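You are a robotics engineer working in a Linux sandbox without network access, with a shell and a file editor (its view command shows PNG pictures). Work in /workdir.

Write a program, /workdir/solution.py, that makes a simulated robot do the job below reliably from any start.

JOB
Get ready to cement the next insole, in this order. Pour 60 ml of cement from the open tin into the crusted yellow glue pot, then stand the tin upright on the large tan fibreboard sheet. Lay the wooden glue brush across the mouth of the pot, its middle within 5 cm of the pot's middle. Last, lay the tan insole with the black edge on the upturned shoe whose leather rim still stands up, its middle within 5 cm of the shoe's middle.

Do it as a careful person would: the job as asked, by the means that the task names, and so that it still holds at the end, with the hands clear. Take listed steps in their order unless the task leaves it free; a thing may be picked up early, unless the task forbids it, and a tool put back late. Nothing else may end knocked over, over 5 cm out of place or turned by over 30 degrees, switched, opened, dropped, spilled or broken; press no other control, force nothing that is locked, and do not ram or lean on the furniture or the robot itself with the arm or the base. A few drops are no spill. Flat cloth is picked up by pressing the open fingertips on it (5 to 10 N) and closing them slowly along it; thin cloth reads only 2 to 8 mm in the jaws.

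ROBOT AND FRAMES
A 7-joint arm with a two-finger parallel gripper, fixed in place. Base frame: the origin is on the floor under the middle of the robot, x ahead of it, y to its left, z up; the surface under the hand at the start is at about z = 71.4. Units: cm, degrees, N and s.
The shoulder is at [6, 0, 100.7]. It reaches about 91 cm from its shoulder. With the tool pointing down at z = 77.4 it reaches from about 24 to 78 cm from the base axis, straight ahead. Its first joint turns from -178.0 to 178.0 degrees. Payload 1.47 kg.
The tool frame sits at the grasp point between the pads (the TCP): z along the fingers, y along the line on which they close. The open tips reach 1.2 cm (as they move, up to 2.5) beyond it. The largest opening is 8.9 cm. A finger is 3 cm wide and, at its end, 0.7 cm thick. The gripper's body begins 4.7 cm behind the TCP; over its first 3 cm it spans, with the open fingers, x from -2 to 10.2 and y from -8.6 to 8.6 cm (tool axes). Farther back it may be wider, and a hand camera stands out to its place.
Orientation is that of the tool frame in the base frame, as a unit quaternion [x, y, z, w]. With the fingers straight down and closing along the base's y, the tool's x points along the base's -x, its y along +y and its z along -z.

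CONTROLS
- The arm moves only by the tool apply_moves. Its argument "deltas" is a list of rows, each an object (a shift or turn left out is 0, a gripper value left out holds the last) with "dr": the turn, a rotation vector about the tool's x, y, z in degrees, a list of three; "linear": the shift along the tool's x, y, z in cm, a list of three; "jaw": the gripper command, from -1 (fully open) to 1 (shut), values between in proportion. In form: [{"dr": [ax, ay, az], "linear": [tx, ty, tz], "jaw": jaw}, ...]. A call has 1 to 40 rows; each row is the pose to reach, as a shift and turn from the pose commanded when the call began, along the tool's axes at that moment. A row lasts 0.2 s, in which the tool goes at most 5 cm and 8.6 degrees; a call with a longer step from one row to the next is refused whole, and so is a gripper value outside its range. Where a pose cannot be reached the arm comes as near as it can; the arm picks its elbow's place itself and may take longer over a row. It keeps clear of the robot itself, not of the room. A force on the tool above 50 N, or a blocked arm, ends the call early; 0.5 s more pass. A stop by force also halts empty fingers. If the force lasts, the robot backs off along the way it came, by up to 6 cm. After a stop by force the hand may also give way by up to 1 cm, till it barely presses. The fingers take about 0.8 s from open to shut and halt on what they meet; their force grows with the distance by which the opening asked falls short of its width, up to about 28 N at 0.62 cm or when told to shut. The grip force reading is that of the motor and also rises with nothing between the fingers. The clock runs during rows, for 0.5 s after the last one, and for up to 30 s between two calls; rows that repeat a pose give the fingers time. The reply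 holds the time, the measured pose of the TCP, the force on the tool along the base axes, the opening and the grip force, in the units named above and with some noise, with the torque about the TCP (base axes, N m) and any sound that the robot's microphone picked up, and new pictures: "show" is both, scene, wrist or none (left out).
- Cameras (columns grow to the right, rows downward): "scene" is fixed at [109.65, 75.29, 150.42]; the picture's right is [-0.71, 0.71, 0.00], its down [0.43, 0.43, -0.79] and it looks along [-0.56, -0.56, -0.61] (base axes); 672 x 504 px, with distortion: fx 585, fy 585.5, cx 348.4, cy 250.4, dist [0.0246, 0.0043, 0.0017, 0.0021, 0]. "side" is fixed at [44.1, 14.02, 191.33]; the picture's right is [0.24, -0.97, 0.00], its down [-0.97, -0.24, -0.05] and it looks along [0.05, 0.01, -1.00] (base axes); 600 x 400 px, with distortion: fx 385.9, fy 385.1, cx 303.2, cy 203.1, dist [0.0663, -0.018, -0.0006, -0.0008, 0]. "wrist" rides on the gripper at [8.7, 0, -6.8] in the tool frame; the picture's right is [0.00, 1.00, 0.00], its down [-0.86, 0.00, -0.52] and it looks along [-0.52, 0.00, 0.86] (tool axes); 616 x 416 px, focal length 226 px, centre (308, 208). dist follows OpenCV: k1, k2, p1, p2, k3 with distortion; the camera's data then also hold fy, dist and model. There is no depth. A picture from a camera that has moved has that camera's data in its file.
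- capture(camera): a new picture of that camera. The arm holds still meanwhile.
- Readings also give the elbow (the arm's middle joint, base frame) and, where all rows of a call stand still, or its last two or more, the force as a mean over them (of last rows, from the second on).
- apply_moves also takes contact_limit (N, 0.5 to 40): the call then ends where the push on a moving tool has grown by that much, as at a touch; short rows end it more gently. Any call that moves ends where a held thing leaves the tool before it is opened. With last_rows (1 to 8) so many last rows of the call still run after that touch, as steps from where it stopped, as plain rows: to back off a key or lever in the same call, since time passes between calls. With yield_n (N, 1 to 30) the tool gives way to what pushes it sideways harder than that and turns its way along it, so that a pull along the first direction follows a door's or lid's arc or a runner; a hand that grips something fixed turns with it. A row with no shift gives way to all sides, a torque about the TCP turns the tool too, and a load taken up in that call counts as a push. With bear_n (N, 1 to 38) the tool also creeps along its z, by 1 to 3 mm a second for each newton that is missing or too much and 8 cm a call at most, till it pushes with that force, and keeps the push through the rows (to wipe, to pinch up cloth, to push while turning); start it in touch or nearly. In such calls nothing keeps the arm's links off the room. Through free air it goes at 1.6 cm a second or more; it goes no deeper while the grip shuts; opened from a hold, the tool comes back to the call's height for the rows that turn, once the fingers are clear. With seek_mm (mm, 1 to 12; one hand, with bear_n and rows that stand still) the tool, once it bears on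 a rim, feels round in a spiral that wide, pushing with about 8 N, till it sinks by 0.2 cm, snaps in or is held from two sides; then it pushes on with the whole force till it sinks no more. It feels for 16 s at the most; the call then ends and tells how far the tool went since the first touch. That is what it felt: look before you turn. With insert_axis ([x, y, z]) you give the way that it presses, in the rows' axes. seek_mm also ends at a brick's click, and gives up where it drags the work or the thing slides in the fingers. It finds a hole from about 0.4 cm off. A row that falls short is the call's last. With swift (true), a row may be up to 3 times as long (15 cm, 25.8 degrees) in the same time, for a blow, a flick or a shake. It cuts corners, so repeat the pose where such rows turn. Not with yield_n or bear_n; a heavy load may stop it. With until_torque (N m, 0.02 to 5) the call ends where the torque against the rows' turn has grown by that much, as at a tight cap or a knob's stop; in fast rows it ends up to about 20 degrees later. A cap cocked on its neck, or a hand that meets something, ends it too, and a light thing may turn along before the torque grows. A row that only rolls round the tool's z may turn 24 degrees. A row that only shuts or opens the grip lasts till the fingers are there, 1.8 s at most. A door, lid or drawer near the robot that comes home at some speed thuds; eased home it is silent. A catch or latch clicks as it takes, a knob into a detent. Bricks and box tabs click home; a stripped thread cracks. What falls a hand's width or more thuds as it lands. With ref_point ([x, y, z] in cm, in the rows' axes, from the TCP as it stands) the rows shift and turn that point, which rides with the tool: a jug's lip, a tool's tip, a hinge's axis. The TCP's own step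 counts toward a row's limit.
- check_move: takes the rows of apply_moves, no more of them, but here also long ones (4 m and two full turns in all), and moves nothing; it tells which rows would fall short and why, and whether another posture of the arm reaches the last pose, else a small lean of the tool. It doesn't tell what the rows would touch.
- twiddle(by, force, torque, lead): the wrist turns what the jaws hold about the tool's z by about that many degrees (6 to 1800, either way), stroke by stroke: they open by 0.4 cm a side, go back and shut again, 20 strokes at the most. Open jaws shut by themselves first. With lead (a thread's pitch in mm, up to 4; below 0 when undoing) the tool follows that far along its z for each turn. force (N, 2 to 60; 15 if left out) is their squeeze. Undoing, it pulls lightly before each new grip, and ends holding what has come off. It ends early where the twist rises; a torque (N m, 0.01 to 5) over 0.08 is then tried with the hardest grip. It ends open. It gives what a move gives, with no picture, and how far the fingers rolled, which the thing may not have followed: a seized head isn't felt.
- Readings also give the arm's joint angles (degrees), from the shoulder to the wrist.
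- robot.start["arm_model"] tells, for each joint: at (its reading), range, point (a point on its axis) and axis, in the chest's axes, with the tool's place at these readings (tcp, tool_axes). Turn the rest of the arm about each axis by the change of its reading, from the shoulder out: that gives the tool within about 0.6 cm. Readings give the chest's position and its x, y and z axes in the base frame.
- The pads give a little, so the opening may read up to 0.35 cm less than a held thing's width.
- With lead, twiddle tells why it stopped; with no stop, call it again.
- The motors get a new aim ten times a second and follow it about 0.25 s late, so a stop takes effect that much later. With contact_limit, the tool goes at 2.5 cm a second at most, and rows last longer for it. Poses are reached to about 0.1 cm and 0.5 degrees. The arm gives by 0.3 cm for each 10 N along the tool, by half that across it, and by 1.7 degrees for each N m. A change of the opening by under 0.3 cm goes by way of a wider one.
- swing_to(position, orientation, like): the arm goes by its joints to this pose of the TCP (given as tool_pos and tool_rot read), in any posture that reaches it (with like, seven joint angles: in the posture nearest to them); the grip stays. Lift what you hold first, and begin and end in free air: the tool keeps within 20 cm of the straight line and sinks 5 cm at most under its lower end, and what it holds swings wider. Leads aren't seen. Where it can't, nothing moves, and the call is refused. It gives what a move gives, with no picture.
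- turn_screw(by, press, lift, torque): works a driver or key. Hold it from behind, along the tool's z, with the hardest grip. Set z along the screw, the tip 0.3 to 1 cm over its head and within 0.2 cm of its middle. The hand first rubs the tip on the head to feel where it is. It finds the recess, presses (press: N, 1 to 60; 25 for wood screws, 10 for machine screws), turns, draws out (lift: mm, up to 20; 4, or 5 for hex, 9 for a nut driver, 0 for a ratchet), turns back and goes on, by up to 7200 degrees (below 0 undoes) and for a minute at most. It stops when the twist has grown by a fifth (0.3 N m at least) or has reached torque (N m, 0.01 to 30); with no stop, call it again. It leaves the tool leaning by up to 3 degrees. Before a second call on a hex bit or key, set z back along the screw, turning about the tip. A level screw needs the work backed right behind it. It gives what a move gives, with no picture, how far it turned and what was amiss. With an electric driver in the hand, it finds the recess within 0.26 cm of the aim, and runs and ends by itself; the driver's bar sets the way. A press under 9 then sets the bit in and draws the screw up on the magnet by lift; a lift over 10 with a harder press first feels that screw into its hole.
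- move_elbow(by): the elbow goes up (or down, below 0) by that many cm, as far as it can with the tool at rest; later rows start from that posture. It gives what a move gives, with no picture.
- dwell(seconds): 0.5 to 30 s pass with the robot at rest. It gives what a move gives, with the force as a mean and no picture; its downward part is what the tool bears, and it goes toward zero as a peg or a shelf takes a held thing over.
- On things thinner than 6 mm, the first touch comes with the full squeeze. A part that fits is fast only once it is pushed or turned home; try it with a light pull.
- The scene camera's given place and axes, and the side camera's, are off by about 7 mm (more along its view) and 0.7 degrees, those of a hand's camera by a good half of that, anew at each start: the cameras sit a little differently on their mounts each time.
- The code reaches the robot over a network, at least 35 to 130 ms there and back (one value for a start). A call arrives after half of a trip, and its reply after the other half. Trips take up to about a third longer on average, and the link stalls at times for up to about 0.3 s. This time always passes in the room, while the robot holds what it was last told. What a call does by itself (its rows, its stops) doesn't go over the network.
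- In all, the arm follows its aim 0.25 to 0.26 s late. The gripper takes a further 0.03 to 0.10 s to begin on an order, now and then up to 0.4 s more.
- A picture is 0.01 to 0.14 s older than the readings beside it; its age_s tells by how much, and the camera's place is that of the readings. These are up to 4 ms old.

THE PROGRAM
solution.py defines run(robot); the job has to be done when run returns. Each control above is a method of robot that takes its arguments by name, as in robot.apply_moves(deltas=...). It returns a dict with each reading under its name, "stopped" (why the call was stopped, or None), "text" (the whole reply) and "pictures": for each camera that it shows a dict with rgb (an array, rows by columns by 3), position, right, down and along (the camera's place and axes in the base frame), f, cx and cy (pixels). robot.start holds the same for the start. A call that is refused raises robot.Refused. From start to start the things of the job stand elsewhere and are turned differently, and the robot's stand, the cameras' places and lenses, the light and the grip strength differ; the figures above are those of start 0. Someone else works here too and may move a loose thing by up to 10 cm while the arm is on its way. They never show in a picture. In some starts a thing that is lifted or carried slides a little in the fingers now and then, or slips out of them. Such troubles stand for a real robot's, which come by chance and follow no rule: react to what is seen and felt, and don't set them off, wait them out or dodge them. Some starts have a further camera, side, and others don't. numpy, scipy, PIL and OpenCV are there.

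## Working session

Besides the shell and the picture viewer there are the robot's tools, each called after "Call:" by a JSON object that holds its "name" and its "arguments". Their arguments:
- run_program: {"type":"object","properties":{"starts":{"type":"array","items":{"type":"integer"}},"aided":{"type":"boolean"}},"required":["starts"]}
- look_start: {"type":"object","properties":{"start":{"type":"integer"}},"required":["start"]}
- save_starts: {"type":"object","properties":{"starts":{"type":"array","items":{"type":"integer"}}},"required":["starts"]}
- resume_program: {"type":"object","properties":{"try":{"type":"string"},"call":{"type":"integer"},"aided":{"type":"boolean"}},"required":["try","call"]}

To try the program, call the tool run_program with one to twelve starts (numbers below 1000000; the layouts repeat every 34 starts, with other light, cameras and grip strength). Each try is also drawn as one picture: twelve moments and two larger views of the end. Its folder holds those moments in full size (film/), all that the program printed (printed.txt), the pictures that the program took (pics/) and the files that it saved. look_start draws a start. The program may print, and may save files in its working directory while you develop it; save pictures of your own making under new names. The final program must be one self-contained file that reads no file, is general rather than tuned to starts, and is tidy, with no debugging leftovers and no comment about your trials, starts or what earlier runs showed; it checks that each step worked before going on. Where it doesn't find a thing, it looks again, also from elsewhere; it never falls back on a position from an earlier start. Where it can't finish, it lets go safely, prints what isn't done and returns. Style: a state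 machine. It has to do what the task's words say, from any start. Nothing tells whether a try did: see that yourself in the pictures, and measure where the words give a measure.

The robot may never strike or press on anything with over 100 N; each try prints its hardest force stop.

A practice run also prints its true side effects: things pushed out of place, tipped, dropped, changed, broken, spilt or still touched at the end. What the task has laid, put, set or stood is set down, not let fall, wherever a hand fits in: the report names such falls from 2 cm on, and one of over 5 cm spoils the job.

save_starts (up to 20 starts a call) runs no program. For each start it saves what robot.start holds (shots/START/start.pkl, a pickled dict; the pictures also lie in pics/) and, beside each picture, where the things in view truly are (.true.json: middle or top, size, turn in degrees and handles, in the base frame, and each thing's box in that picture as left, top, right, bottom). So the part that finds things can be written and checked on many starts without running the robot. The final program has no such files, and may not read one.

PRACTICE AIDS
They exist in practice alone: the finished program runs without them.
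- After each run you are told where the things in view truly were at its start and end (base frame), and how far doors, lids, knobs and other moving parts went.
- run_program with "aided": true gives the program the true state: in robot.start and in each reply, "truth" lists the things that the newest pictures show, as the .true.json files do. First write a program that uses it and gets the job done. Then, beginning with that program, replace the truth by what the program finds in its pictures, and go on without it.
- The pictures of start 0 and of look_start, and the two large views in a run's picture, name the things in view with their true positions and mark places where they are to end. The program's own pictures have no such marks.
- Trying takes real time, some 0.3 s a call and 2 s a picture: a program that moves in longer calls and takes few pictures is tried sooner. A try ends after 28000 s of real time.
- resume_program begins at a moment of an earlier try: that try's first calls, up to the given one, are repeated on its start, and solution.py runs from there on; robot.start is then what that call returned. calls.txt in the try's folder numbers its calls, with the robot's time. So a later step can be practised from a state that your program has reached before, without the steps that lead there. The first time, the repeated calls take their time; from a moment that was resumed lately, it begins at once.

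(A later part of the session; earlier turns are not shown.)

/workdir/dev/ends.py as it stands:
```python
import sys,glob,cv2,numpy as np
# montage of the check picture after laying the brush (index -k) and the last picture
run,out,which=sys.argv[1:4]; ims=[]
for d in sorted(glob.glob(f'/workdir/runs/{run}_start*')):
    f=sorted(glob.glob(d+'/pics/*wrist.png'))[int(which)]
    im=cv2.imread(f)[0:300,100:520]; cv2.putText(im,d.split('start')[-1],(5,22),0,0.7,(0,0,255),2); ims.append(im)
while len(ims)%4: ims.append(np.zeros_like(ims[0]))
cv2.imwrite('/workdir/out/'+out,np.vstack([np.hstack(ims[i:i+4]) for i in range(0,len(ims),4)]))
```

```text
truly, at the end (base frame, cm): cement tin middle [52.3, 62.4, 77.7], turned 155.0 degrees; yellow glue pot middle [52.5, 48.3, 75.3], turned -120.0 degrees; tan fibreboard sheet middle [54.5, 65.5, 72.1], turned -90.0 degrees; glue brush middle [52.0, 49.1, 79.0], turned -49.0 degrees; leather-backed tan insole middle [85.3, 2.9, 84.9], turned 88.0 degrees; cemented black shoe middle [85.0, 3.0, 78.4], turned 90.0 degrees; cemented shoe right side margin middle [81.1, 8.1, 83.8], turned to 73.2 degrees (shut 0.0, open 72.0); cemented shoe right waist margin middle [82.6, 1.1, 83.6], turned to 71.5 degrees (shut 0.0, open 72.0); cemented shoe right quarter margin middle [82.2, -5.4, 83.6], turned to 71.2 degrees (shut 0.0, open 72.0); cemented shoe right toe margin middle [81.7, 14.0, 83.9], turned to 72.0 degrees (shut 0.0, open 72.0); cemented shoe right heel corner margin middle [82.6, -9.5, 83.6], turned to 72.0 degrees (shut 0.0, open 72.0); cemented shoe left waist margin middle [88.3, 1.1, 83.6], turned to 72.0 degrees (shut 0.0, open 72.0); cemented shoe left quarter margin middle [88.0, -5.4, 83.6], turned to 72.0 degrees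 (shut 0.0, open 72.0); cemented shoe left side margin middle [89.2, 8.1, 83.8], turned to 72.0 degrees (shut 0.0, open 72.0); cemented shoe heel back margin middle [85.0, -11.0, 83.6], turned to 72.0 degrees (shut 0.0, open 72.0); cemented shoe toe tip margin middle [84.7, 16.9, 83.9], turned to 72.0 degrees (shut 0.0, open 72.0)
truly, parts that move: lighter button slides from 0 (shut) to 4 (open) mm: -0 at the start, -0 to -0 on the way, -0 at the end; lasting pincers handle turns from 0 (shut) to 32 (open) degrees: 3.9 at the start, 3.9 to 3.9 on the way, 3.9 at the end; left stove knob turns from 0 (shut) to 150 (open) degrees: 0 at the start, 0 to 0 on the way, 0 at the end; tack pulling nippers handle turns from 0 (shut) to 32 (open) degrees: 4 at the start, 4 to 4 on the way, 4 at the end; cemented shoe right quarter margin turns from 0 (shut) to 72 (open) degrees: 72 at the start, 71.2 to 72 on the way, 71.2 at the end; cemented shoe right heel corner margin turns from 0 (shut) to 72 (open) degrees: 72 at the start, 72 to 72 on the way, 72 at the end; cemented shoe right waist margin turns from 0 (shut) to 72 (open) degrees: 72 at the start, 71.5 to 72 on the way, 71.5 at the end; cemented shoe right toe margin turns from 0 (shut) to 72 (open) degrees: 72 at the start, 72 to 72 on the way, 72 at the end
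Done; about 61 ml were poured.

start 5007: the program ran to its end; ended at 1187 s after 114 calls; force stops 0; side effects: none; picture: runs/035_start5007/film.png
truly, at the start (base frame, cm): cement tin middle [54.3, 9.1, 77.5], turned 10.0 degrees; yellow glue pot middle [13.5, 53.5, 75.3], turned -75.0 degrees; tan fibreboard sheet middle [2.7, 67.3, 72.1], turned -45.0 degrees; glue brush middle [32.9, 24.9, 72.4], turned -45.0 degrees; leather-backed tan insole middle [40.0, 40.1, 75.3], turned -30.0 degrees; cemented black shoe middle [68.5, 44.6, 78.4], turned 135.0 degrees; curved fibreboard strip middle [31.7, 32.3, 72.2], turned -45.0 degrees; plain tan insole middle [40.5, 41.4, 74.3], turned -57.0 degrees; packet of tacks middle [40.1, 36.0, 72.3], turned -17.0 degrees; black 28 cm right-foot rubber sole middle [39.1, 46.5, 74.6], turned 9.0 degrees; bent red copper wire middle [28.9, 42.4, 72.3], turned -44.0 degrees; fibreboard sliver middle [43.7, 29.4, 72.1], turned -45.0 degrees; wide fibreboard strip middle [37.8, 40.3, 72.1], turned -45.0 degrees; lighter button middle [24.2, 42.8, 72.6], slid to -0.0 (shut 0.0, open 0.4); short fibreboard strip middle [47.6, 32.5, 72.1], turned -45.0 degrees; fibreboard chip middle [45.7, 22.3, 72.1], turned -45.0 degrees
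truly, at the end (base frame, cm): cement tin middle [2.8, 67.2, 77.7], turned -94.0 degrees; yellow glue pot middle [13.5, 53.5, 75.3], turned -75.0 degrees; tan fibreboard sheet middle [2.7, 67.3, 72.1], turned -45.0 degrees; glue brush middle [12.7, 53.6, 79.0], turned -4.0 degrees; leather-backed tan insole middle [68.6, 45.1, 84.9], turned 134.0 degrees; cemented black shoe middle [68.5, 44.6, 78.4], turned 135.0 degrees; cemented shoe right side margin middle [62.2, 45.4, 83.8], turned to 72.0 degrees (shut 0.0, open 72.0); cemented shoe right waist margin middle [68.2, 41.6, 83.6], turned to 70.0 degrees (shut 0.0, open 72.0); cemented shoe right toe margin middle [58.4, 50.0, 83.9], turned to 72.0 degrees (shut 0.0, open 72.0); cemented shoe right quarter margin middle [72.5, 36.6, 83.6], turned to 74.2 degrees (shut 0.0, open 72.0); cemented shoe left waist margin middle [72.3, 45.6, 83.6], turned to 72.0 degrees (shut 0.0, open 72.0); cemented shoe left side margin middle [67.9, 51.1, 83.8], turned to 72.2 degrees (shut 0.0, open 72.0); cemented shoe toe tip margin middle [58.5, 54.2, 83.9], turned to 72.0 degrees (shut 0.0, open 72.0); cemented shoe left toe margin middle [62.8, 54.3, 83.9], turned to 68.8 degrees (shut 0.0, open 72.0); cemented shoe right heel corner margin middle [75.7, 34.0, 83.6], turned to 72.0 degrees (shut 0.0, open 72.0); cemented shoe left quarter margin middle [76.7, 40.8, 83.6], turned to 74.4 degrees (shut 0.0, open 72.0)
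truly, parts that move: lighter button slides from 0 (shut) to 4 (open) mm: -0 at the start, -0 to -0 on the way, -0 at the end; cemented shoe right side margin turns from 0 (shut) to 72 (open) degrees: 72 at the start, 72 to 72 on the way, 72 at the end; lasting pincers handle turns from 0 (shut) to 32 (open) degrees: 3.9 at the start, 3.9 to 3.9 on the way, 3.9 at the end; left stove knob turns from 0 (shut) to 150 (open) degrees: 0 at the start, 0 to 0 on the way, 0 at the end; tack pulling nippers handle turns from 0 (shut) to 32 (open) degrees: 4 at the start, 4 to 4 on the way, 4 at the end; cemented shoe right heel corner margin turns from 0 (shut) to 72 (open) degrees: 72 at the start, 72 to 72 on the way, 72 at the end; cemented shoe right quarter margin turns from 0 (shut) to 72 (open) degrees: 72 at the start, 72 to 74.2 on the way, 74.2 at the end; cemented shoe right toe margin turns from 0 (shut) to 72 (open) degrees: 72 at the start, 72 to 72 on the way, 72 at the end
Done; about 60 ml were poured.

start 5010: the program ran to its end; ended at 1199 s after 119 calls; force stops 0; side effects: none; picture: runs/035_start5010/film.png
truly, at the start (base frame, cm): cement tin middle [30.9, -45.9, 77.6], turned -91.0 degrees; yellow glue pot middle [71.2, -10.0, 75.3], turned -165.0 degrees; tan fibreboard sheet middle [85.0, 0.8, 72.1], turned -135.0 degrees; glue brush middle [42.6, -29.3, 72.4], turned -135.0 degrees; leather-backed tan insole middle [57.7, -36.4, 75.3], turned -120.0 degrees; cemented black shoe middle [62.2, -65.0, 78.4], turned 45.0 degrees; curved fibreboard strip middle [50.0, -28.2, 72.2], turned -135.0 degrees; bent red copper wire middle [60.1, -25.4, 72.3], turned -134.0 degrees; lighter button middle [60.5, -20.7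, 72.6], slid to -0.0 (shut 0.0, open 0.4); blue lighter middle [62.5, -17.9, 72.5], turned -115.0 degrees; packet of tacks middle [53.6, -36.6, 72.3], turned -107.0 degrees; plain tan insole middle [59.1, -37.0, 74.3], turned -147.0 degrees; fibreboard sliver middle [47.1, -40.2, 72.1], turned -135.0 degrees; red wire end middle [63.4, -12.3, 72.1], turned -135.0 degrees; wide fibreboard strip middle [58.0, -34.3, 72.1], turned -135.0 degrees; black 28 cm right-foot rubber sole middle [64.1, -35.6, 74.6], turned -81.0 degrees
truly, at the end (base frame, cm): cement tin middle [81.9, 0.6, 77.7], turned 156.0 degrees; yellow glue pot middle [71.2, -10.0, 75.3], turned -165.0 degrees; tan fibreboard sheet middle [84.9, 0.8, 72.1], turned -135.0 degrees; glue brush middle [71.4, -9.2, 79.0], turned -96.0 degrees; leather-backed tan insole middle [63.2, -65.2, 84.3], turned 45.0 degrees; cemented black shoe middle [62.2, -65.0, 78.4], turned 45.0 degrees; cemented shoe right side margin middle [63.1, -58.7, 83.8], turned to 72.0 degrees (shut 0.0, open 72.0); cemented shoe right waist margin middle [59.2, -64.7, 83.6], turned to 68.9 degrees (shut 0.0, open 72.0); cemented shoe right toe margin middle [67.7, -54.9, 83.9], turned to 72.0 degrees (shut 0.0, open 72.0); cemented shoe right quarter margin middle [54.3, -69.0, 83.6], turned to 72.0 degrees (shut 0.0, open 72.0); cemented shoe left waist margin middle [63.2, -68.7, 83.6], turned to 72.0 degrees (shut 0.0, open 72.0); cemented shoe left side margin middle [68.8, -64.4, 83.8], turned to 72.0 degrees (shut 0.0, open 72.0); cemented shoe right heel corner margin middle [51.7, -72.2, 83.6], turned to 72.0 degrees (shut 0.0, open 72.0); cemented shoe toe tip margin middle [71.9, -55.0, 83.9], turned to 71.9 degrees (shut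 0.0, open 72.0); cemented shoe left toe margin middle [72.0, -59.2, 83.9], turned to 72.0 degrees (shut 0.0, open 72.0); cemented shoe left quarter margin middle [58.4, -73.1, 83.6], turned to 72.0 degrees (shut 0.0, open 72.0)
truly, parts that move: lighter button slides from 0 (shut) to 4 (open) mm: -0 at the start, -0 to -0 on the way, -0 at the end; left stove knob turns from 0 (shut) to 150 (open) degrees: 0 at the start, 0 to 0 on the way, 0 at the end; lasting pincers handle turns from 0 (shut) to 32 (open) degrees: 3.9 at the start, 3.9 to 3.9 on the way, 3.9 at the end; cemented shoe right quarter margin turns from 0 (shut) to 72 (open) degrees: 72 at the start, 72 to 72 on the way, 72 at the end; tack pulling nippers handle turns from 0 (shut) to 32 (open) degrees: 4 at the start, 4 to 4 on the way, 4 at the end; cemented shoe right heel corner margin turns from 0 (shut) to 72 (open) degrees: 72 at the start, 72 to 72 on the way, 72 at the end; cemented shoe right waist margin turns from 0 (shut) to 72 (open) degrees: 72 at the start, 65.2 to 72 on the way, 68.9 at the end; cemented shoe right toe margin turns from 0 (shut) to 72 (open) degrees: 72 at the start, 72 to 72 on the way, 72 at the end
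Done; about 62 ml were poured.

start 5013: the program ran to its end; ended at 1699 s after 142 calls; force stops 0; side effects: none; picture: runs/035_start5013/film.png
truly, at the start (base frame, cm): cement tin middle [51.3, -9.5, 77.5], turned 19.0 degrees; yellow glue pot middle [52.5, 48.3, 75.3], turned -120.0 degrees; tan fibreboard sheet middle [54.5, 65.6, 72.1], turned -90.0 degrees; glue brush middle [45.9, 14.4, 72.4], turned -90.0 degrees; leather-backed tan insole middle [61.6, 20.0, 75.3], turned -75.0 degrees; cemented black shoe middle [85.0, 3.0, 78.4], turned 90.0 degrees
truly, at the end (base frame, cm): cement tin middle [52.1, 62.2, 77.7], turned -98.0 degrees; yellow glue pot middle [52.5, 48.3, 75.3], turned -120.0 degrees; tan fibreboard sheet middle [54.5, 65.6, 72.1], turned -90.0 degrees; glue brush middle [51.9, 49.0, 79.0], turned -51.0 degrees; leather-backed tan insole middle [85.4, 2.8, 84.9], turned 89.0 degrees; cemented black shoe middle [85.0, 3.0, 78.4], turned 90.0 degrees; cemented shoe right side margin middle [81.1, 8.1, 83.8], turned to 73.3 degrees (shut 0.0, open 72.0); cemented shoe right waist margin middle [82.6, 1.1, 83.6], turned to 71.0 degrees (shut 0.0, open 72.0); cemented shoe right quarter margin middle [82.2, -5.4, 83.6], turned to 74.1 degrees (shut 0.0, open 72.0); cemented shoe right toe margin middle [81.7, 14.0, 83.9], turned to 72.0 degrees (shut 0.0, open 72.0); cemented shoe right heel corner margin middle [82.6, -9.5, 83.6], turned to 72.0 degrees (shut 0.0, open 72.0); cemented shoe left waist margin middle [88.3, 1.1, 83.6], turned to 72.0 degrees (shut 0.0, open 72.0); cemented shoe left side margin middle [89.2, 8.1, 83.8], turned to 72.8 degrees (shut 0.0, open 72.0); cemented shoe left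 quarter margin middle [88.1, -5.4, 83.6], turned to 74.4 degrees (shut 0.0, open 72.0); cemented shoe heel back margin middle [85.0, -11.0, 83.6], turned to 72.0 degrees (shut 0.0, open 72.0); cemented shoe toe tip margin middle [84.7, 16.9, 83.9], turned to 72.0 degrees (shut 0.0, open 72.0)
truly, parts that move: lighter button slides from 0 (shut) to 4 (open) mm: -0 at the start, -0 to -0 on the way, -0 at the end; lasting pincers handle turns from 0 (shut) to 32 (open) degrees: 3.9 at the start, 3.6 to 3.9 on the way, 3.6 at the end; left stove knob turns from 0 (shut) to 150 (open) degrees: 0 at the start, 0 to 0 on the way, 0 at the end; tack pulling nippers handle turns from 0 (shut) to 32 (open) degrees: 4 at the start, 4 to 4 on the way, 4 at the end; cemented shoe right quarter margin turns from 0 (shut) to 72 (open) degrees: 72 at the start, 72 to 74.1 on the way, 74.1 at the end; cemented shoe right heel corner margin turns from 0 (shut) to 72 (open) degrees: 72 at the start, 72 to 72 on the way, 72 at the end; cemented shoe right waist margin turns from 0 (shut) to 72 (open) degrees: 72 at the start, 71 to 72 on the way, 71 at the end; cemented shoe right toe margin turns from 0 (shut) to 72 (open) degrees: 72 at the start, 72 to 72 on the way, 72 at the end
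Done; about 58 ml were poured.

start 5016: the program ran to its end; ended at 1212 s after 123 calls; force stops 0; side effects: none; picture: runs/035_start5016/film.png
truly, at the start (base frame, cm): cement tin middle [49.8, -15.8, 77.5], turned 94.0 degrees; yellow glue pot middle [52.5, 38.3, 75.3], turned -120.0 degrees; tan fibreboard sheet middle [54.5, 55.6, 72.1], turned -90.0 degrees; glue brush middle [45.9, 4.4, 72.4], turned -90.0 degrees; leather-backed tan insole middle [61.6, 10.0, 75.3], turned -75.0 degrees; cemented black shoe middle [85.0, -7.0, 78.4], turned 90.0 degrees; left stove knob middle [20.7, -33.9, 81.5], turned to 0.0 degrees (shut 0.0, open 150.0); fibreboard chip middle [53.1, -6.6, 72.1], turned -90.0 degrees; tack pulling nippers middle [58.0, -38.8, 72.7], turned 95.0 degrees; tack pulling nippers handle middle [59.2, -37.3, 72.6], turned to 4.0 degrees (shut 0.0, open 32.0); lasting pincers middle [64.7, -11.9, 72.7], turned 82.0 degrees; fibreboard sliver middle [56.7, -0.1, 72.1], turned -90.0 degrees; lasting pincers handle middle [66.1, -10.7, 72.6], turned to 3.9 degrees (shut 0.0, open 32.0)
truly, at the end (base frame, cm): cement tin middle [54.7, 55.1, 77.7], turned -18.0 degrees; yellow glue pot middle [52.5, 38.3, 75.3], turned -120.0 degrees; tan fibreboard sheet middle [54.5, 55.6, 72.1], turned -90.0 degrees; glue brush middle [51.7, 39.0, 79.0], turned -46.0 degrees; leather-backed tan insole middle [85.4, -7.2, 84.9], turned 88.0 degrees; cemented black shoe middle [85.0, -7.0, 78.4], turned 90.0 degrees; cemented shoe right side margin middle [81.1, -1.9, 83.8], turned to 72.0 degrees (shut 0.0, open 72.0); cemented shoe right waist margin middle [82.6, -8.9, 83.6], turned to 70.5 degrees (shut 0.0, open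 72.0); cemented shoe right toe margin middle [81.7, 4.0, 83.9], turned to 72.0 degrees (shut 0.0, open 72.0); cemented shoe right quarter margin middle [82.2, -15.4, 83.6], turned to 74.1 degrees (shut 0.0, open 72.0); cemented shoe left waist margin middle [88.3, -8.9, 83.6], turned to 72.0 degrees (shut 0.0, open 72.0); cemented shoe left side margin middle [89.2, -1.9, 83.8], turned to 71.9 degrees (shut 0.0, open 72.0); cemented shoe toe tip margin middle [84.7, 6.9, 83.9], turned to 72.0 degrees (shut 0.0, open 72.0); cemented shoe right heel corner margin middle [82.6, -19.5, 83.6], turned to 72.0 degrees (shut 0.0, open 72.0); cemented shoe left toe margin middle [87.8, 4.0, 83.9], turned to 68.9 degrees (shut 0.0, open 72.0); cemented shoe left quarter margin middle [88.1, -15.4, 83.6], turned to 73.3 degrees (shut 0.0, open 72.0)
truly, parts that move: left stove knob turns from 0 (shut) to 150 (open) degrees: 0 at the start, 0 to 0 on the way, 0 at the end; tack pulling nippers handle turns from 0 (shut) to 32 (open) degrees: 4 at the start, 4 to 4 on the way, 4 at the end; lasting pincers handle turns from 0 (shut) to 32 (open) degrees: 3.9 at the start, 3.8 to 3.9 on the way, 3.8 at the end; lighter button slides from 0 (shut) to 4 (open) mm: -0 at the start, -0 to -0 on the way, -0 at the end; cemented shoe right quarter margin turns from 0 (shut) to 72 (open) degrees: 72 at the start, 72 to 74.1 on the way, 74.1 at the end; cemented shoe right heel corner margin turns from 0 (shut) to 72 (open) degrees: 72 at the start, 72 to 72 on the way, 72 at the end; cemented shoe right waist margin turns from 0 (shut) to 72 (open) degrees: 72 at the start, 70.5 to 72 on the way, 70.5 at the end; cemented shoe right toe margin turns from 0 (shut) to 72 (open) degrees: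 72 at the start, 72 to 72 on the way, 72 at the end
take_insole: it slipped out of the fingers
Done; about 58 ml were poured.

start 5019: the program ran to its end; ended at 1265 s after 121 calls; force stops 0; side effects: none; picture: runs/035_start5019/film.png
truly, at the start (base frame, cm): cement tin middle [52.0, -8.9, 77.5], turned -20.0 degrees; yellow glue pot middle [52.5, 43.3, 75.3], turned -120.0 degrees; tan fibreboard sheet middle [54.5, 60.6, 72.1], turned -90.0 degrees; glue brush middle [45.9, 9.4, 72.4], turned -90.0 degrees; leather-backed tan insole middle [61.6, 15.0, 75.3], turned -75.0 degrees; cemented black shoe middle [85.0, -2.0, 78.4], turned 90.0 degrees; red wire end middle [48.5, 36.1, 72.1], turned -90.0 degrees; blue lighter middle [51.8, 31.5, 72.5], turned -70.0 degrees; lighter button middle [52.4, 28.1, 72.6], slid to -0.0 (shut 0.0, open 0.4); clear plastic bag middle [58.9, 37.2, 73.2]; bent red copper wire middle [55.4, 24.5, 72.3], turned -89.0 degrees; curved fibreboard strip middle [50.3, 15.4, 72.2], turned -90.0 degrees; black 28 cm right-foot rubber sole middle [65.5, 20.2, 74.6], turned -36.0 degrees
truly, at the end (base frame, cm): cement tin middle [52.6, 58.1, 77.7], turned -135.0 degrees; yellow glue pot middle [52.5, 43.3, 75.3], turned -120.0 degrees; tan fibreboard sheet middle [54.5, 60.6, 72.1], turned -90.0 degrees; glue brush middle [51.9, 44.2, 79.0], turned -48.0 degrees; leather-backed tan insole middle [84.8, -2.1, 84.8], turned 89.0 degrees; cemented black shoe middle [85.0, -2.0, 78.4], turned 90.0 degrees; cemented shoe right side margin middle [81.1, 3.1, 83.8], turned to 72.2 degrees (shut 0.0, open 72.0); cemented shoe right waist margin middle [82.6, -3.9, 83.6], turned to 71.9 degrees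 (shut 0.0, open 72.0); cemented shoe right quarter margin middle [82.2, -10.4, 83.6], turned to 72.0 degrees (shut 0.0, open 72.0); cemented shoe right toe margin middle [81.7, 9.0, 83.9], turned to 72.0 degrees (shut 0.0, open 72.0); cemented shoe left waist margin middle [88.3, -3.9, 83.6], turned to 72.0 degrees (shut 0.0, open 72.0); cemented shoe right heel corner margin middle [82.6, -14.5, 83.6], turned to 71.5 degrees (shut 0.0, open 72.0); cemented shoe left side margin middle [89.2, 3.1, 83.8], turned to 72.6 degrees (shut 0.0, open 72.0); cemented shoe left quarter margin middle [88.0, -10.4, 83.6], turned to 72.0 degrees (shut 0.0, open 72.0); cemented shoe toe tip margin middle [84.7, 11.9, 83.9], turned to 72.0 degrees (shut 0.0, open 72.0); cemented shoe left toe margin middle [87.8, 9.0, 83.9], turned to 71.6 degrees (shut 0.0, open 72.0)
truly, parts that move: lighter button slides from 0 (shut) to 4 (open) mm: -0 at the start, -0 to -0 on the way, -0 at the end; lasting pincers handle turns from 0 (shut) to 32 (open) degrees: 3.9 at the start, 3.7 to 3.9 on the way, 3.7 at the end; cemented shoe right side margin turns from 0 (shut) to 72 (open) degrees: 72 at the start, 72 to 72.2 on the way, 72.2 at the end; left stove knob turns from 0 (shut) to 150 (open) degrees: 0 at the start, 0 to 0 on the way, 0 at the end; tack pulling nippers handle turns from 0 (shut) to 32 (open) degrees: 4 at the start, 4 to 4 on the way, 4 at the end; cemented shoe right quarter margin turns from 0 (shut) to 72 (open) degrees: 72 at the start, 72 to 72 on the way, 72 at the end; cemented shoe right heel corner margin turns from 0 (shut) to 72 (open) degrees: 72 at the start, 71.5 to 72 on the way, 71.5 at the end; cemented shoe right waist margin turns from 0 (shut) to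 72 (open) degrees: 72 at the start, 71.9 to 72 on the way, 71.9 at the end
Done; about 58 ml were poured.

start 5022: the program ran to its end; ended at 1088 s after 118 calls; force stops 0; side effects: none; picture: runs/035_start5022/film.png
truly, at the start (base frame, cm): cement tin middle [49.4, -15.3, 77.5], turned -179.0 degrees; yellow glue pot middle [47.5, 38.3, 75.3], turned -120.0 degrees; tan fibreboard sheet middle [49.5, 55.6, 72.1], turned -90.0 degrees; glue brush middle [40.9, 4.4, 72.4], turned -90.0 degrees; leather-backed tan insole middle [56.6, 10.0, 75.3], turned -75.0 degrees; cemented black shoe middle [80.0, -7.0, 78.4], turned 90.0 degrees; fibreboard chip middle [48.1, -6.6, 72.1], turned -90.0 degrees; cemented shoe right quarter margin middle [77.2, -15.4, 83.6], turned to 72.0 degrees (shut 0.0, open 72.0); lasting pincers middle [59.7, -11.9, 72.7], turned 82.0 degrees; cemented shoe right heel corner margin middle [77.6, -19.5, 83.6], turned to 72.0 degrees (shut 0.0, open 72.0); lasting pincers handle middle [61.1, -10.7, 72.6], turned to 3.9 degrees (shut 0.0, open 32.0); cemented shoe right waist margin middle [77.6, -8.9, 83.6], turned to 72.0 degrees (shut 0.0, open 72.0); tack pulling nippers middle [53.0, -38.8, 72.7], turned 95.0 degrees; tack pulling nippers handle middle [54.2, -37.3, 72.6], turned to 4.0 degrees (shut 0.0, open 32.0); cemented shoe heel back margin middle [80.0, -21.0, 83.6], turned to 72.0 degrees (shut 0.0, open 72.0); fibreboard sliver middle [51.7, -0.1, 72.1], turned -90.0 degrees
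truly, at the end (base frame, cm): cement tin middle [49.2, 55.4, 77.7], turned 69.0 degrees; yellow glue pot middle [47.5, 38.3, 75.3], turned -120.0 degrees; tan fibreboard sheet middle [49.5, 55.6, 72.1], turned -90.0 degrees; glue brush middle [47.2, 39.2, 79.0], turned -53.0 degrees; leather-backed tan insole middle [80.7, -6.7, 84.9], turned 90.0 degrees; cemented black shoe middle [80.0, -7.0, 78.4], turned 90.0 degrees; cemented shoe right side margin middle [76.1, -1.9, 83.8], turned to 72.0 degrees (shut 0.0, open 72.0); cemented shoe right waist margin middle [77.6, -8.9, 83.6], turned to 71.3 degrees (shut 0.0, open 72.0); cemented shoe right toe margin middle [76.7, 4.0, 83.9], turned to 72.0 degrees (shut 0.0, open 72.0); cemented shoe right quarter margin middle [77.2, -15.4, 83.6], turned to 72.0 degrees (shut 0.0, open 72.0); cemented shoe left waist margin middle [83.3, -8.9, 83.6], turned to 72.0 degrees (shut 0.0, open 72.0); cemented shoe left side margin middle [84.2, -1.9, 83.8], turned to 72.2 degrees (shut 0.0, open 72.0); cemented shoe toe tip margin middle [79.7, 7.0, 83.9], turned to 72.0 degrees (shut 0.0, open 72.0); cemented shoe right heel corner margin middle [77.6, -19.5, 83.6], turned to 72.0 degrees (shut 0.0, open 72.0); cemented shoe left toe margin middle [82.8, 4.0, 83.9], turned to 71.9 degrees (shut 0.0, open 72.0); cemented shoe left quarter margin middle [83.0, -15.4, 83.6], turned to 72.0 degrees (shut 0.0, open 72.0)
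truly, parts that move: cemented shoe right quarter margin turns from 0 (shut) to 72 (open) degrees: 72 at the start, 72 to 72 on the way, 72 at the end; cemented shoe right heel corner margin turns from 0 (shut) to 72 (open) degrees: 72 at the start, 72 to 72 on the way, 72 at the end; lasting pincers handle turns from 0 (shut) to 32 (open) degrees: 3.9 at the start, 3.9 to 3.9 on the way, 3.9 at the end; cemented shoe right waist margin turns from 0 (shut) to 72 (open) degrees: 72 at the start, 71.3 to 72 on the way, 71.3 at the end; tack pulling nippers handle turns from 0 (shut) to 32 (open) degrees: 4 at the start, 4 to 4 on the way, 4 at the end; cemented shoe heel back margin turns from 0 (shut) to 72 (open) degrees: 72 at the start, 72 to 72 on the way, 72 at the end; left stove knob turns from 0 (shut) to 150 (open) degrees: 0 at the start, 0 to 0 on the way, 0 at the end; lighter button slides from 0 (shut) to 4 (open) mm: -0 at the start, -0 to -0 on the way, -0 at the end
Done; about 60 ml were poured.

start 5025: the program ran to its end; ended at 1533 s after 134 calls; force stops 0; side effects: none; picture: runs/035_start5025/film.png
truly, at the start (base frame, cm): cement tin middle [49.7, -11.0, 77.5], turned -141.0 degrees; yellow glue pot middle [52.5, 48.3, 75.3], turned -120.0 degrees; tan fibreboard sheet middle [54.5, 65.6, 72.1], turned -90.0 degrees; glue brush middle [45.9, 14.4, 72.4], turned -90.0 degrees; leather-backed tan insole middle [61.6, 20.0, 75.3], turned -75.0 degrees; cemented black shoe middle [85.0, 3.0, 78.4], turned 90.0 degrees; curved fibreboard strip middle [50.3, 20.4, 72.2], turned -90.0 degrees; blue lighter middle [51.8, 36.5, 72.5], turned -70.0 degrees; red wire end middle [48.5, 41.1, 72.1], turned -90.0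 degrees; bent red copper wire middle [55.4, 29.5, 72.3], turned -89.0 degrees; black 28 cm right-foot rubber sole middle [65.5, 25.2, 74.6], turned -36.0 degrees; packet of tacks middle [58.8, 17.0, 72.3], turned -62.0 degrees; clear plastic bag middle [58.9, 42.2, 73.2]; plain tan insole middle [62.9, 20.6, 74.3], turned -102.0 degrees; wide fibreboard strip middle [60.3, 21.7, 72.1], turned -90.0 degrees
truly, at the end (base frame, cm): cement tin middle [52.4, 62.6, 77.7], turned 108.0 degrees; yellow glue pot middle [52.5, 48.3, 75.3], turned -120.0 degrees; tan fibreboard sheet middle [54.5, 65.6, 72.1], turned -90.0 degrees; glue brush middle [51.8, 49.1, 79.0], turned -49.0 degrees; leather-backed tan insole middle [85.4, 2.8, 84.9], turned 88.0 degrees; cemented black shoe middle [85.0, 3.0, 78.4], turned 90.0 degrees; cemented shoe right side margin middle [81.1, 8.1, 83.8], turned to 72.2 degrees (shut 0.0, open 72.0); cemented shoe right waist margin middle [82.7, 1.1, 83.6], turned to 68.5 degrees (shut 0.0, open 72.0); cemented shoe right quarter margin middle [82.2, -5.4, 83.6], turned to 73.5 degrees (shut 0.0, open 72.0); cemented shoe right toe margin middle [81.7, 14.0, 83.9], turned to 72.0 degrees (shut 0.0, open 72.0); cemented shoe right heel corner margin middle [82.6, -9.5, 83.6], turned to 72.0 degrees (shut 0.0, open 72.0); cemented shoe left waist margin middle [88.3, 1.1, 83.6], turned to 72.0 degrees (shut 0.0, open 72.0); cemented shoe left side margin middle [89.1, 8.1, 83.8], turned to 70.9 degrees (shut 0.0, open 72.0); cemented shoe left quarter margin middle [88.0, -5.4, 83.6], turned to 72.5 degrees (shut 0.0, open 72.0); cemented shoe heel back margin middle [85.0, -11.0, 83.6], turned to 72.0 degrees (shut 0.0, open 72.0); cemented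 shoe toe tip margin middle [84.7, 16.9, 83.9], turned to 72.0 degrees (shut 0.0, open 72.0)
truly, parts that move: lighter button slides from 0 (shut) to 4 (open) mm: -0 at the start, -0 to -0 on the way, -0 at the end; lasting pincers handle turns from 0 (shut) to 32 (open) degrees: 3.9 at the start, 3.9 to 3.9 on the way, 3.9 at the end; cemented shoe right side margin turns from 0 (shut) to 72 (open) degrees: 72 at the start, 72 to 72.2 on the way, 72.2 at the end; left stove knob turns from 0 (shut) to 150 (open) degrees: 0 at the start, 0 to 0 on the way, 0 at the end; tack pulling nippers handle turns from 0 (shut) to 32 (open) degrees: 4 at the start, 4 to 4 on the way, 4 at the end; cemented shoe right heel corner margin turns from 0 (shut) to 72 (open) degrees: 72 at the start, 72 to 72 on the way, 72 at the end; cemented shoe right quarter margin turns from 0 (shut) to 72 (open) degrees: 72 at the start, 72 to 73.5 on the way, 73.5 at the end; cemented shoe heel back margin turns from 0 (shut) to 72 (open) degrees: 72 at the start, 72 to 72 on the way, 72 at the end
Done; about 60 ml were poured.

start 5028: the program ran to its end; ended at 1080 s after 114 calls; force stops 0; side effects: none; picture: runs/035_start5028/film.png
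truly, at the start (base frame, cm): cement tin middle [44.8, -16.6, 77.5], turned -50.0 degrees; yellow glue pot middle [47.5, 43.3, 75.3], turned -120.0 degrees; tan fibreboard sheet middle [49.5, 60.6, 72.1], turned -90.0 degrees; glue brush middle [40.9, 9.4, 72.4], turned -90.0 degrees; leather-backed tan insole middle [56.6, 15.0, 75.3], turned -75.0 degrees; cemented black shoe middle [80.0, -2.0, 78.4], turned 90.0 degrees; lighter button middle [47.4, 28.1, 72.6], slid to -0.0 (shut 0.0, open 0.4); blue lighter middle [46.8, 31.5, 72.5], turned -70.0 degrees; bent red copper wire middle [50.4, 24.5, 72.3], turned -89.0 degrees; black 28 cm right-foot rubber sole middle [60.5, 20.2, 74.6], turned -36.0 degrees; curved fibreboard strip middle [45.3, 15.4, 72.2], turned -90.0 degrees; red wire end middle [43.5, 36.1, 72.1], turned -90.0 degrees; plain tan insole middle [57.9, 15.6, 74.3], turned -102.0 degrees; clear plastic bag middle [53.9, 37.2, 73.2]; black 28 cm right-foot rubber sole middle [61.6, 22.5, 73.0], turned -34.0 degrees; wide fibreboard strip middle [55.3, 16.7, 72.1], turned -90.0 degrees
truly, at the end (base frame, cm): cement tin middle [49.2, 60.0, 77.7], turned -152.0 degrees; yellow glue pot middle [47.5, 43.3, 75.3], turned -120.0 degrees; tan fibreboard sheet middle [49.5, 60.6, 72.1], turned -90.0 degrees; glue brush middle [47.4, 43.9, 79.0], turned -54.0 degrees; leather-backed tan insole middle [80.4, -2.0, 84.9], turned 89.0 degrees; cemented black shoe middle [80.0, -2.0, 78.4], turned 90.0 degrees; cemented shoe right side margin middle [76.1, 3.1, 83.8], turned to 72.0 degrees (shut 0.0, open 72.0); cemented shoe right waist margin middle [77.6, -3.9, 83.6], turned to 71.5 degrees (shut 0.0, open 72.0); cemented shoe right quarter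 margin middle [77.2, -10.4, 83.6], turned to 72.0 degrees (shut 0.0, open 72.0); cemented shoe right toe margin middle [76.7, 9.0, 83.9], turned to 72.0 degrees (shut 0.0, open 72.0); cemented shoe left waist margin middle [83.3, -3.9, 83.6], turned to 72.0 degrees (shut 0.0, open 72.0); cemented shoe right heel corner margin middle [77.6, -14.5, 83.6], turned to 72.0 degrees (shut 0.0, open 72.0); cemented shoe left side margin middle [84.2, 3.1, 83.8], turned to 71.8 degrees (shut 0.0, open 72.0); cemented shoe left quarter margin middle [83.0, -10.4, 83.6], turned to 71.9 degrees (shut 0.0, open 72.0); cemented shoe toe tip margin middle [79.7, 11.9, 83.9], turned to 72.0 degrees (shut 0.0, open 72.0); cemented shoe heel back margin middle [80.0, -16.0, 83.6], turned to 72.0 degrees (shut 0.0, open 72.0)
truly, parts that move: lighter button slides from 0 (shut) to 4 (open) mm: -0 at the start, -0 to -0 on the way, -0 at the end; cemented shoe right side margin turns from 0 (shut) to 72 (open) degrees: 72 at the start, 72 to 72 on the way, 72 at the end; lasting pincers handle turns from 0 (shut) to 32 (open) degrees: 3.9 at the start, 3.6 to 3.9 on the way, 3.6 at the end; cemented shoe right waist margin turns from 0 (shut) to 72 (open) degrees: 72 at the start, 71.5 to 72 on the way, 71.5 at the end; cemented shoe right toe margin turns from 0 (shut) to 72 (open) degrees: 72 at the start, 72 to 72 on the way, 72 at the end; left stove knob turns from 0 (shut) to 150 (open) degrees: 0 at the start, 0 to 0 on the way, 0 at the end; cemented shoe right quarter margin turns from 0 (shut) to 72 (open) degrees: 72 at the start, 72 to 72 on the way, 72 at the end; tack pulling nippers handle turns from 0 (shut) to 32 (open) degrees: 4 at the start, 4 to 4 on the way, 4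 at the end
Done; about 62 ml were poured.
```

```bash
cd /workdir && md5sum solution.py && wc -l solution.py && python3 dev/ends.py 035 e1.png -7; python3 dev/ends.py 035 e2.png -1; ls -la out/e1.png out/e2.png; ls runs | tail -14
```

```text
38c5adb9dec5e0b36879c9930867314b  solution.py
1111 solution.py
-rw-r--r-- 1 agent agent 2721016 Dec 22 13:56 out/e1.png
-rw-r--r-- 1 agent agent 2386153 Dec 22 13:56 out/e2.png
033_start146
033_start3089
035_start4000
035_start4018
035_start5001
035_start5004
035_start5007
035_start5010
035_start5013
035_start5016
035_start5019
035_start5022
035_start5025
035_start5028
```

View /workdir/out/e1.png

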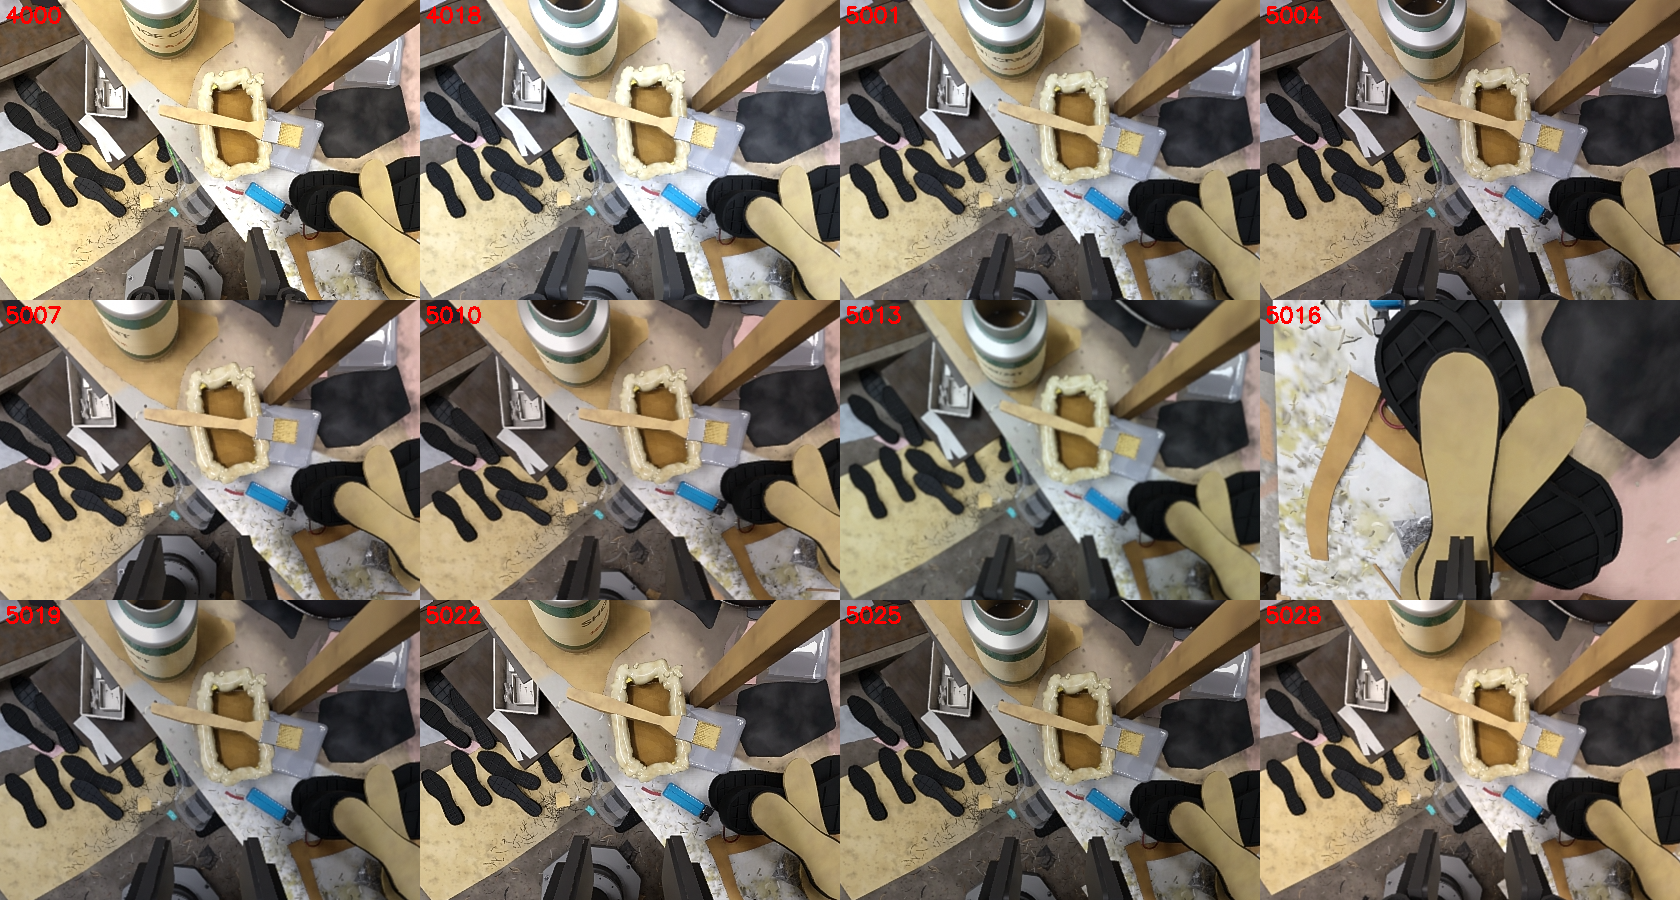

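View /workdir/out/e2.png

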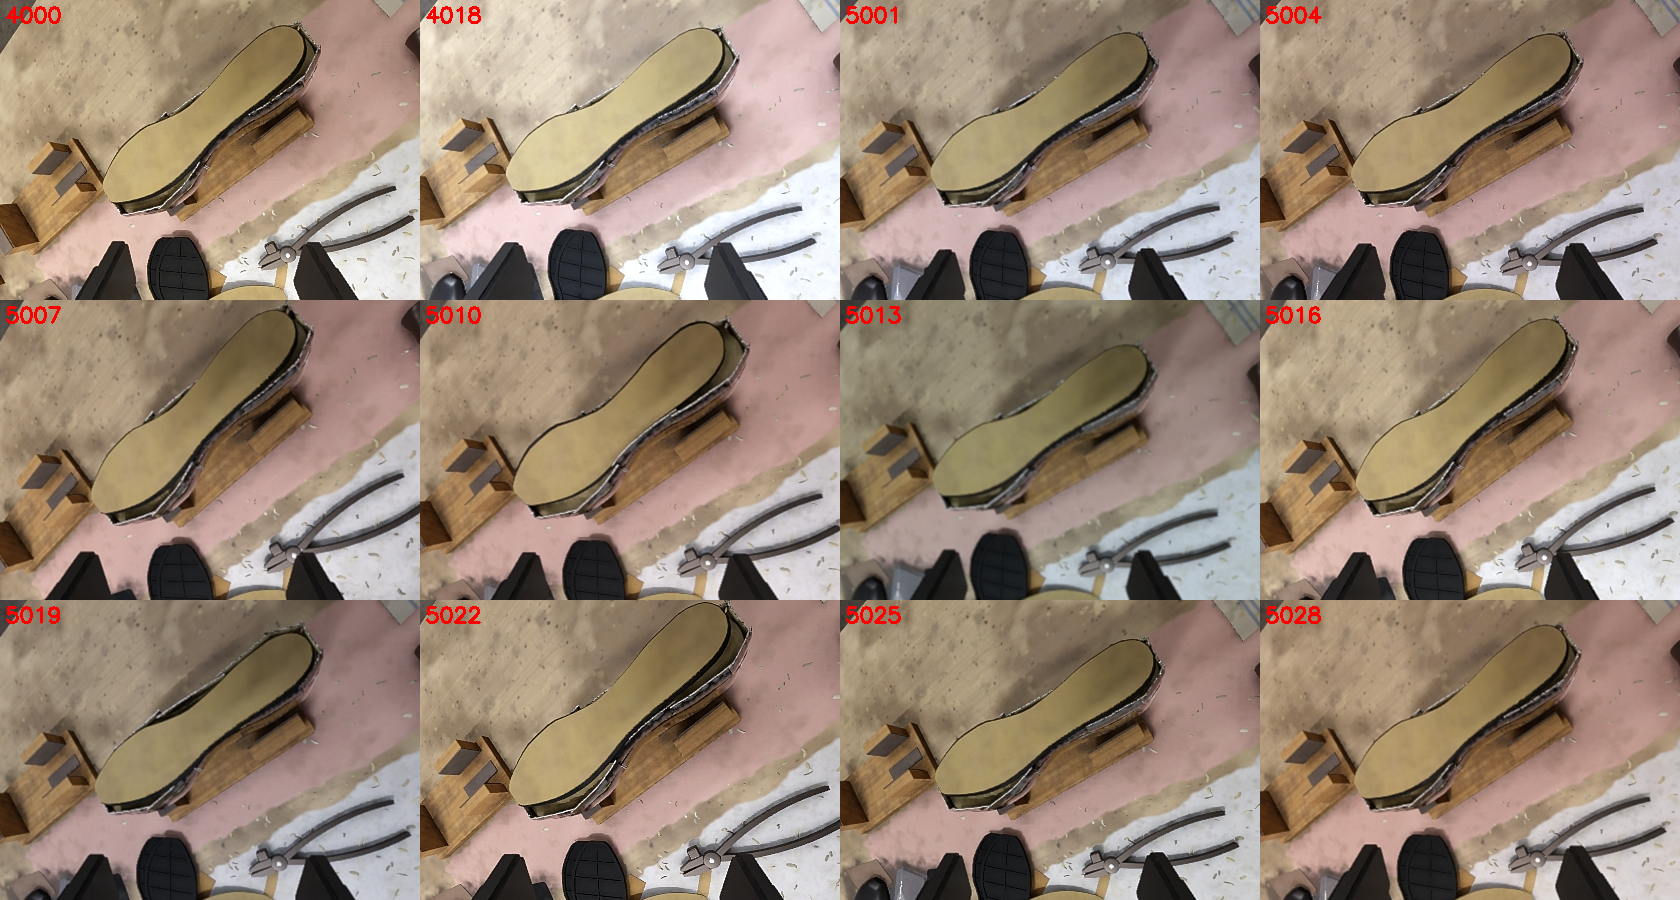

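```bash
cd /workdir && ls runs/035_start5016 runs/035_start5016/film runs/035_start5010/film; for s in 5010 5016 4018; do echo == $s; cat runs/035_start$s/printed.txt; done
```

```text
runs/035_start5010/film:
00_0s.png
01_18s.png
02_59s.png
03_83s.png
04_179s.png
05_302s.png
06_394s.png
07_522s.png
08_658s.png
09_824s.png
10_1069s.png
11_1199s.png

runs/035_start5016:
calls.txt
film
film.png
pics
printed.txt
solution.py

runs/035_start5016/film:
00_0s.png
01_19s.png
02_59s.png
03_82s.png
04_178s.png
05_301s.png
06_393s.png
07_521s.png
08_658s.png
09_824s.png
10_1069s.png
11_1212s.png
== 5010
Done; about 62 ml were poured.
== 5016
take_insole: it slipped out of the fingers
Done; about 58 ml were poured.
== 4018
take_brush: it slipped out of the fingers
Done; about 59 ml were poured.
```

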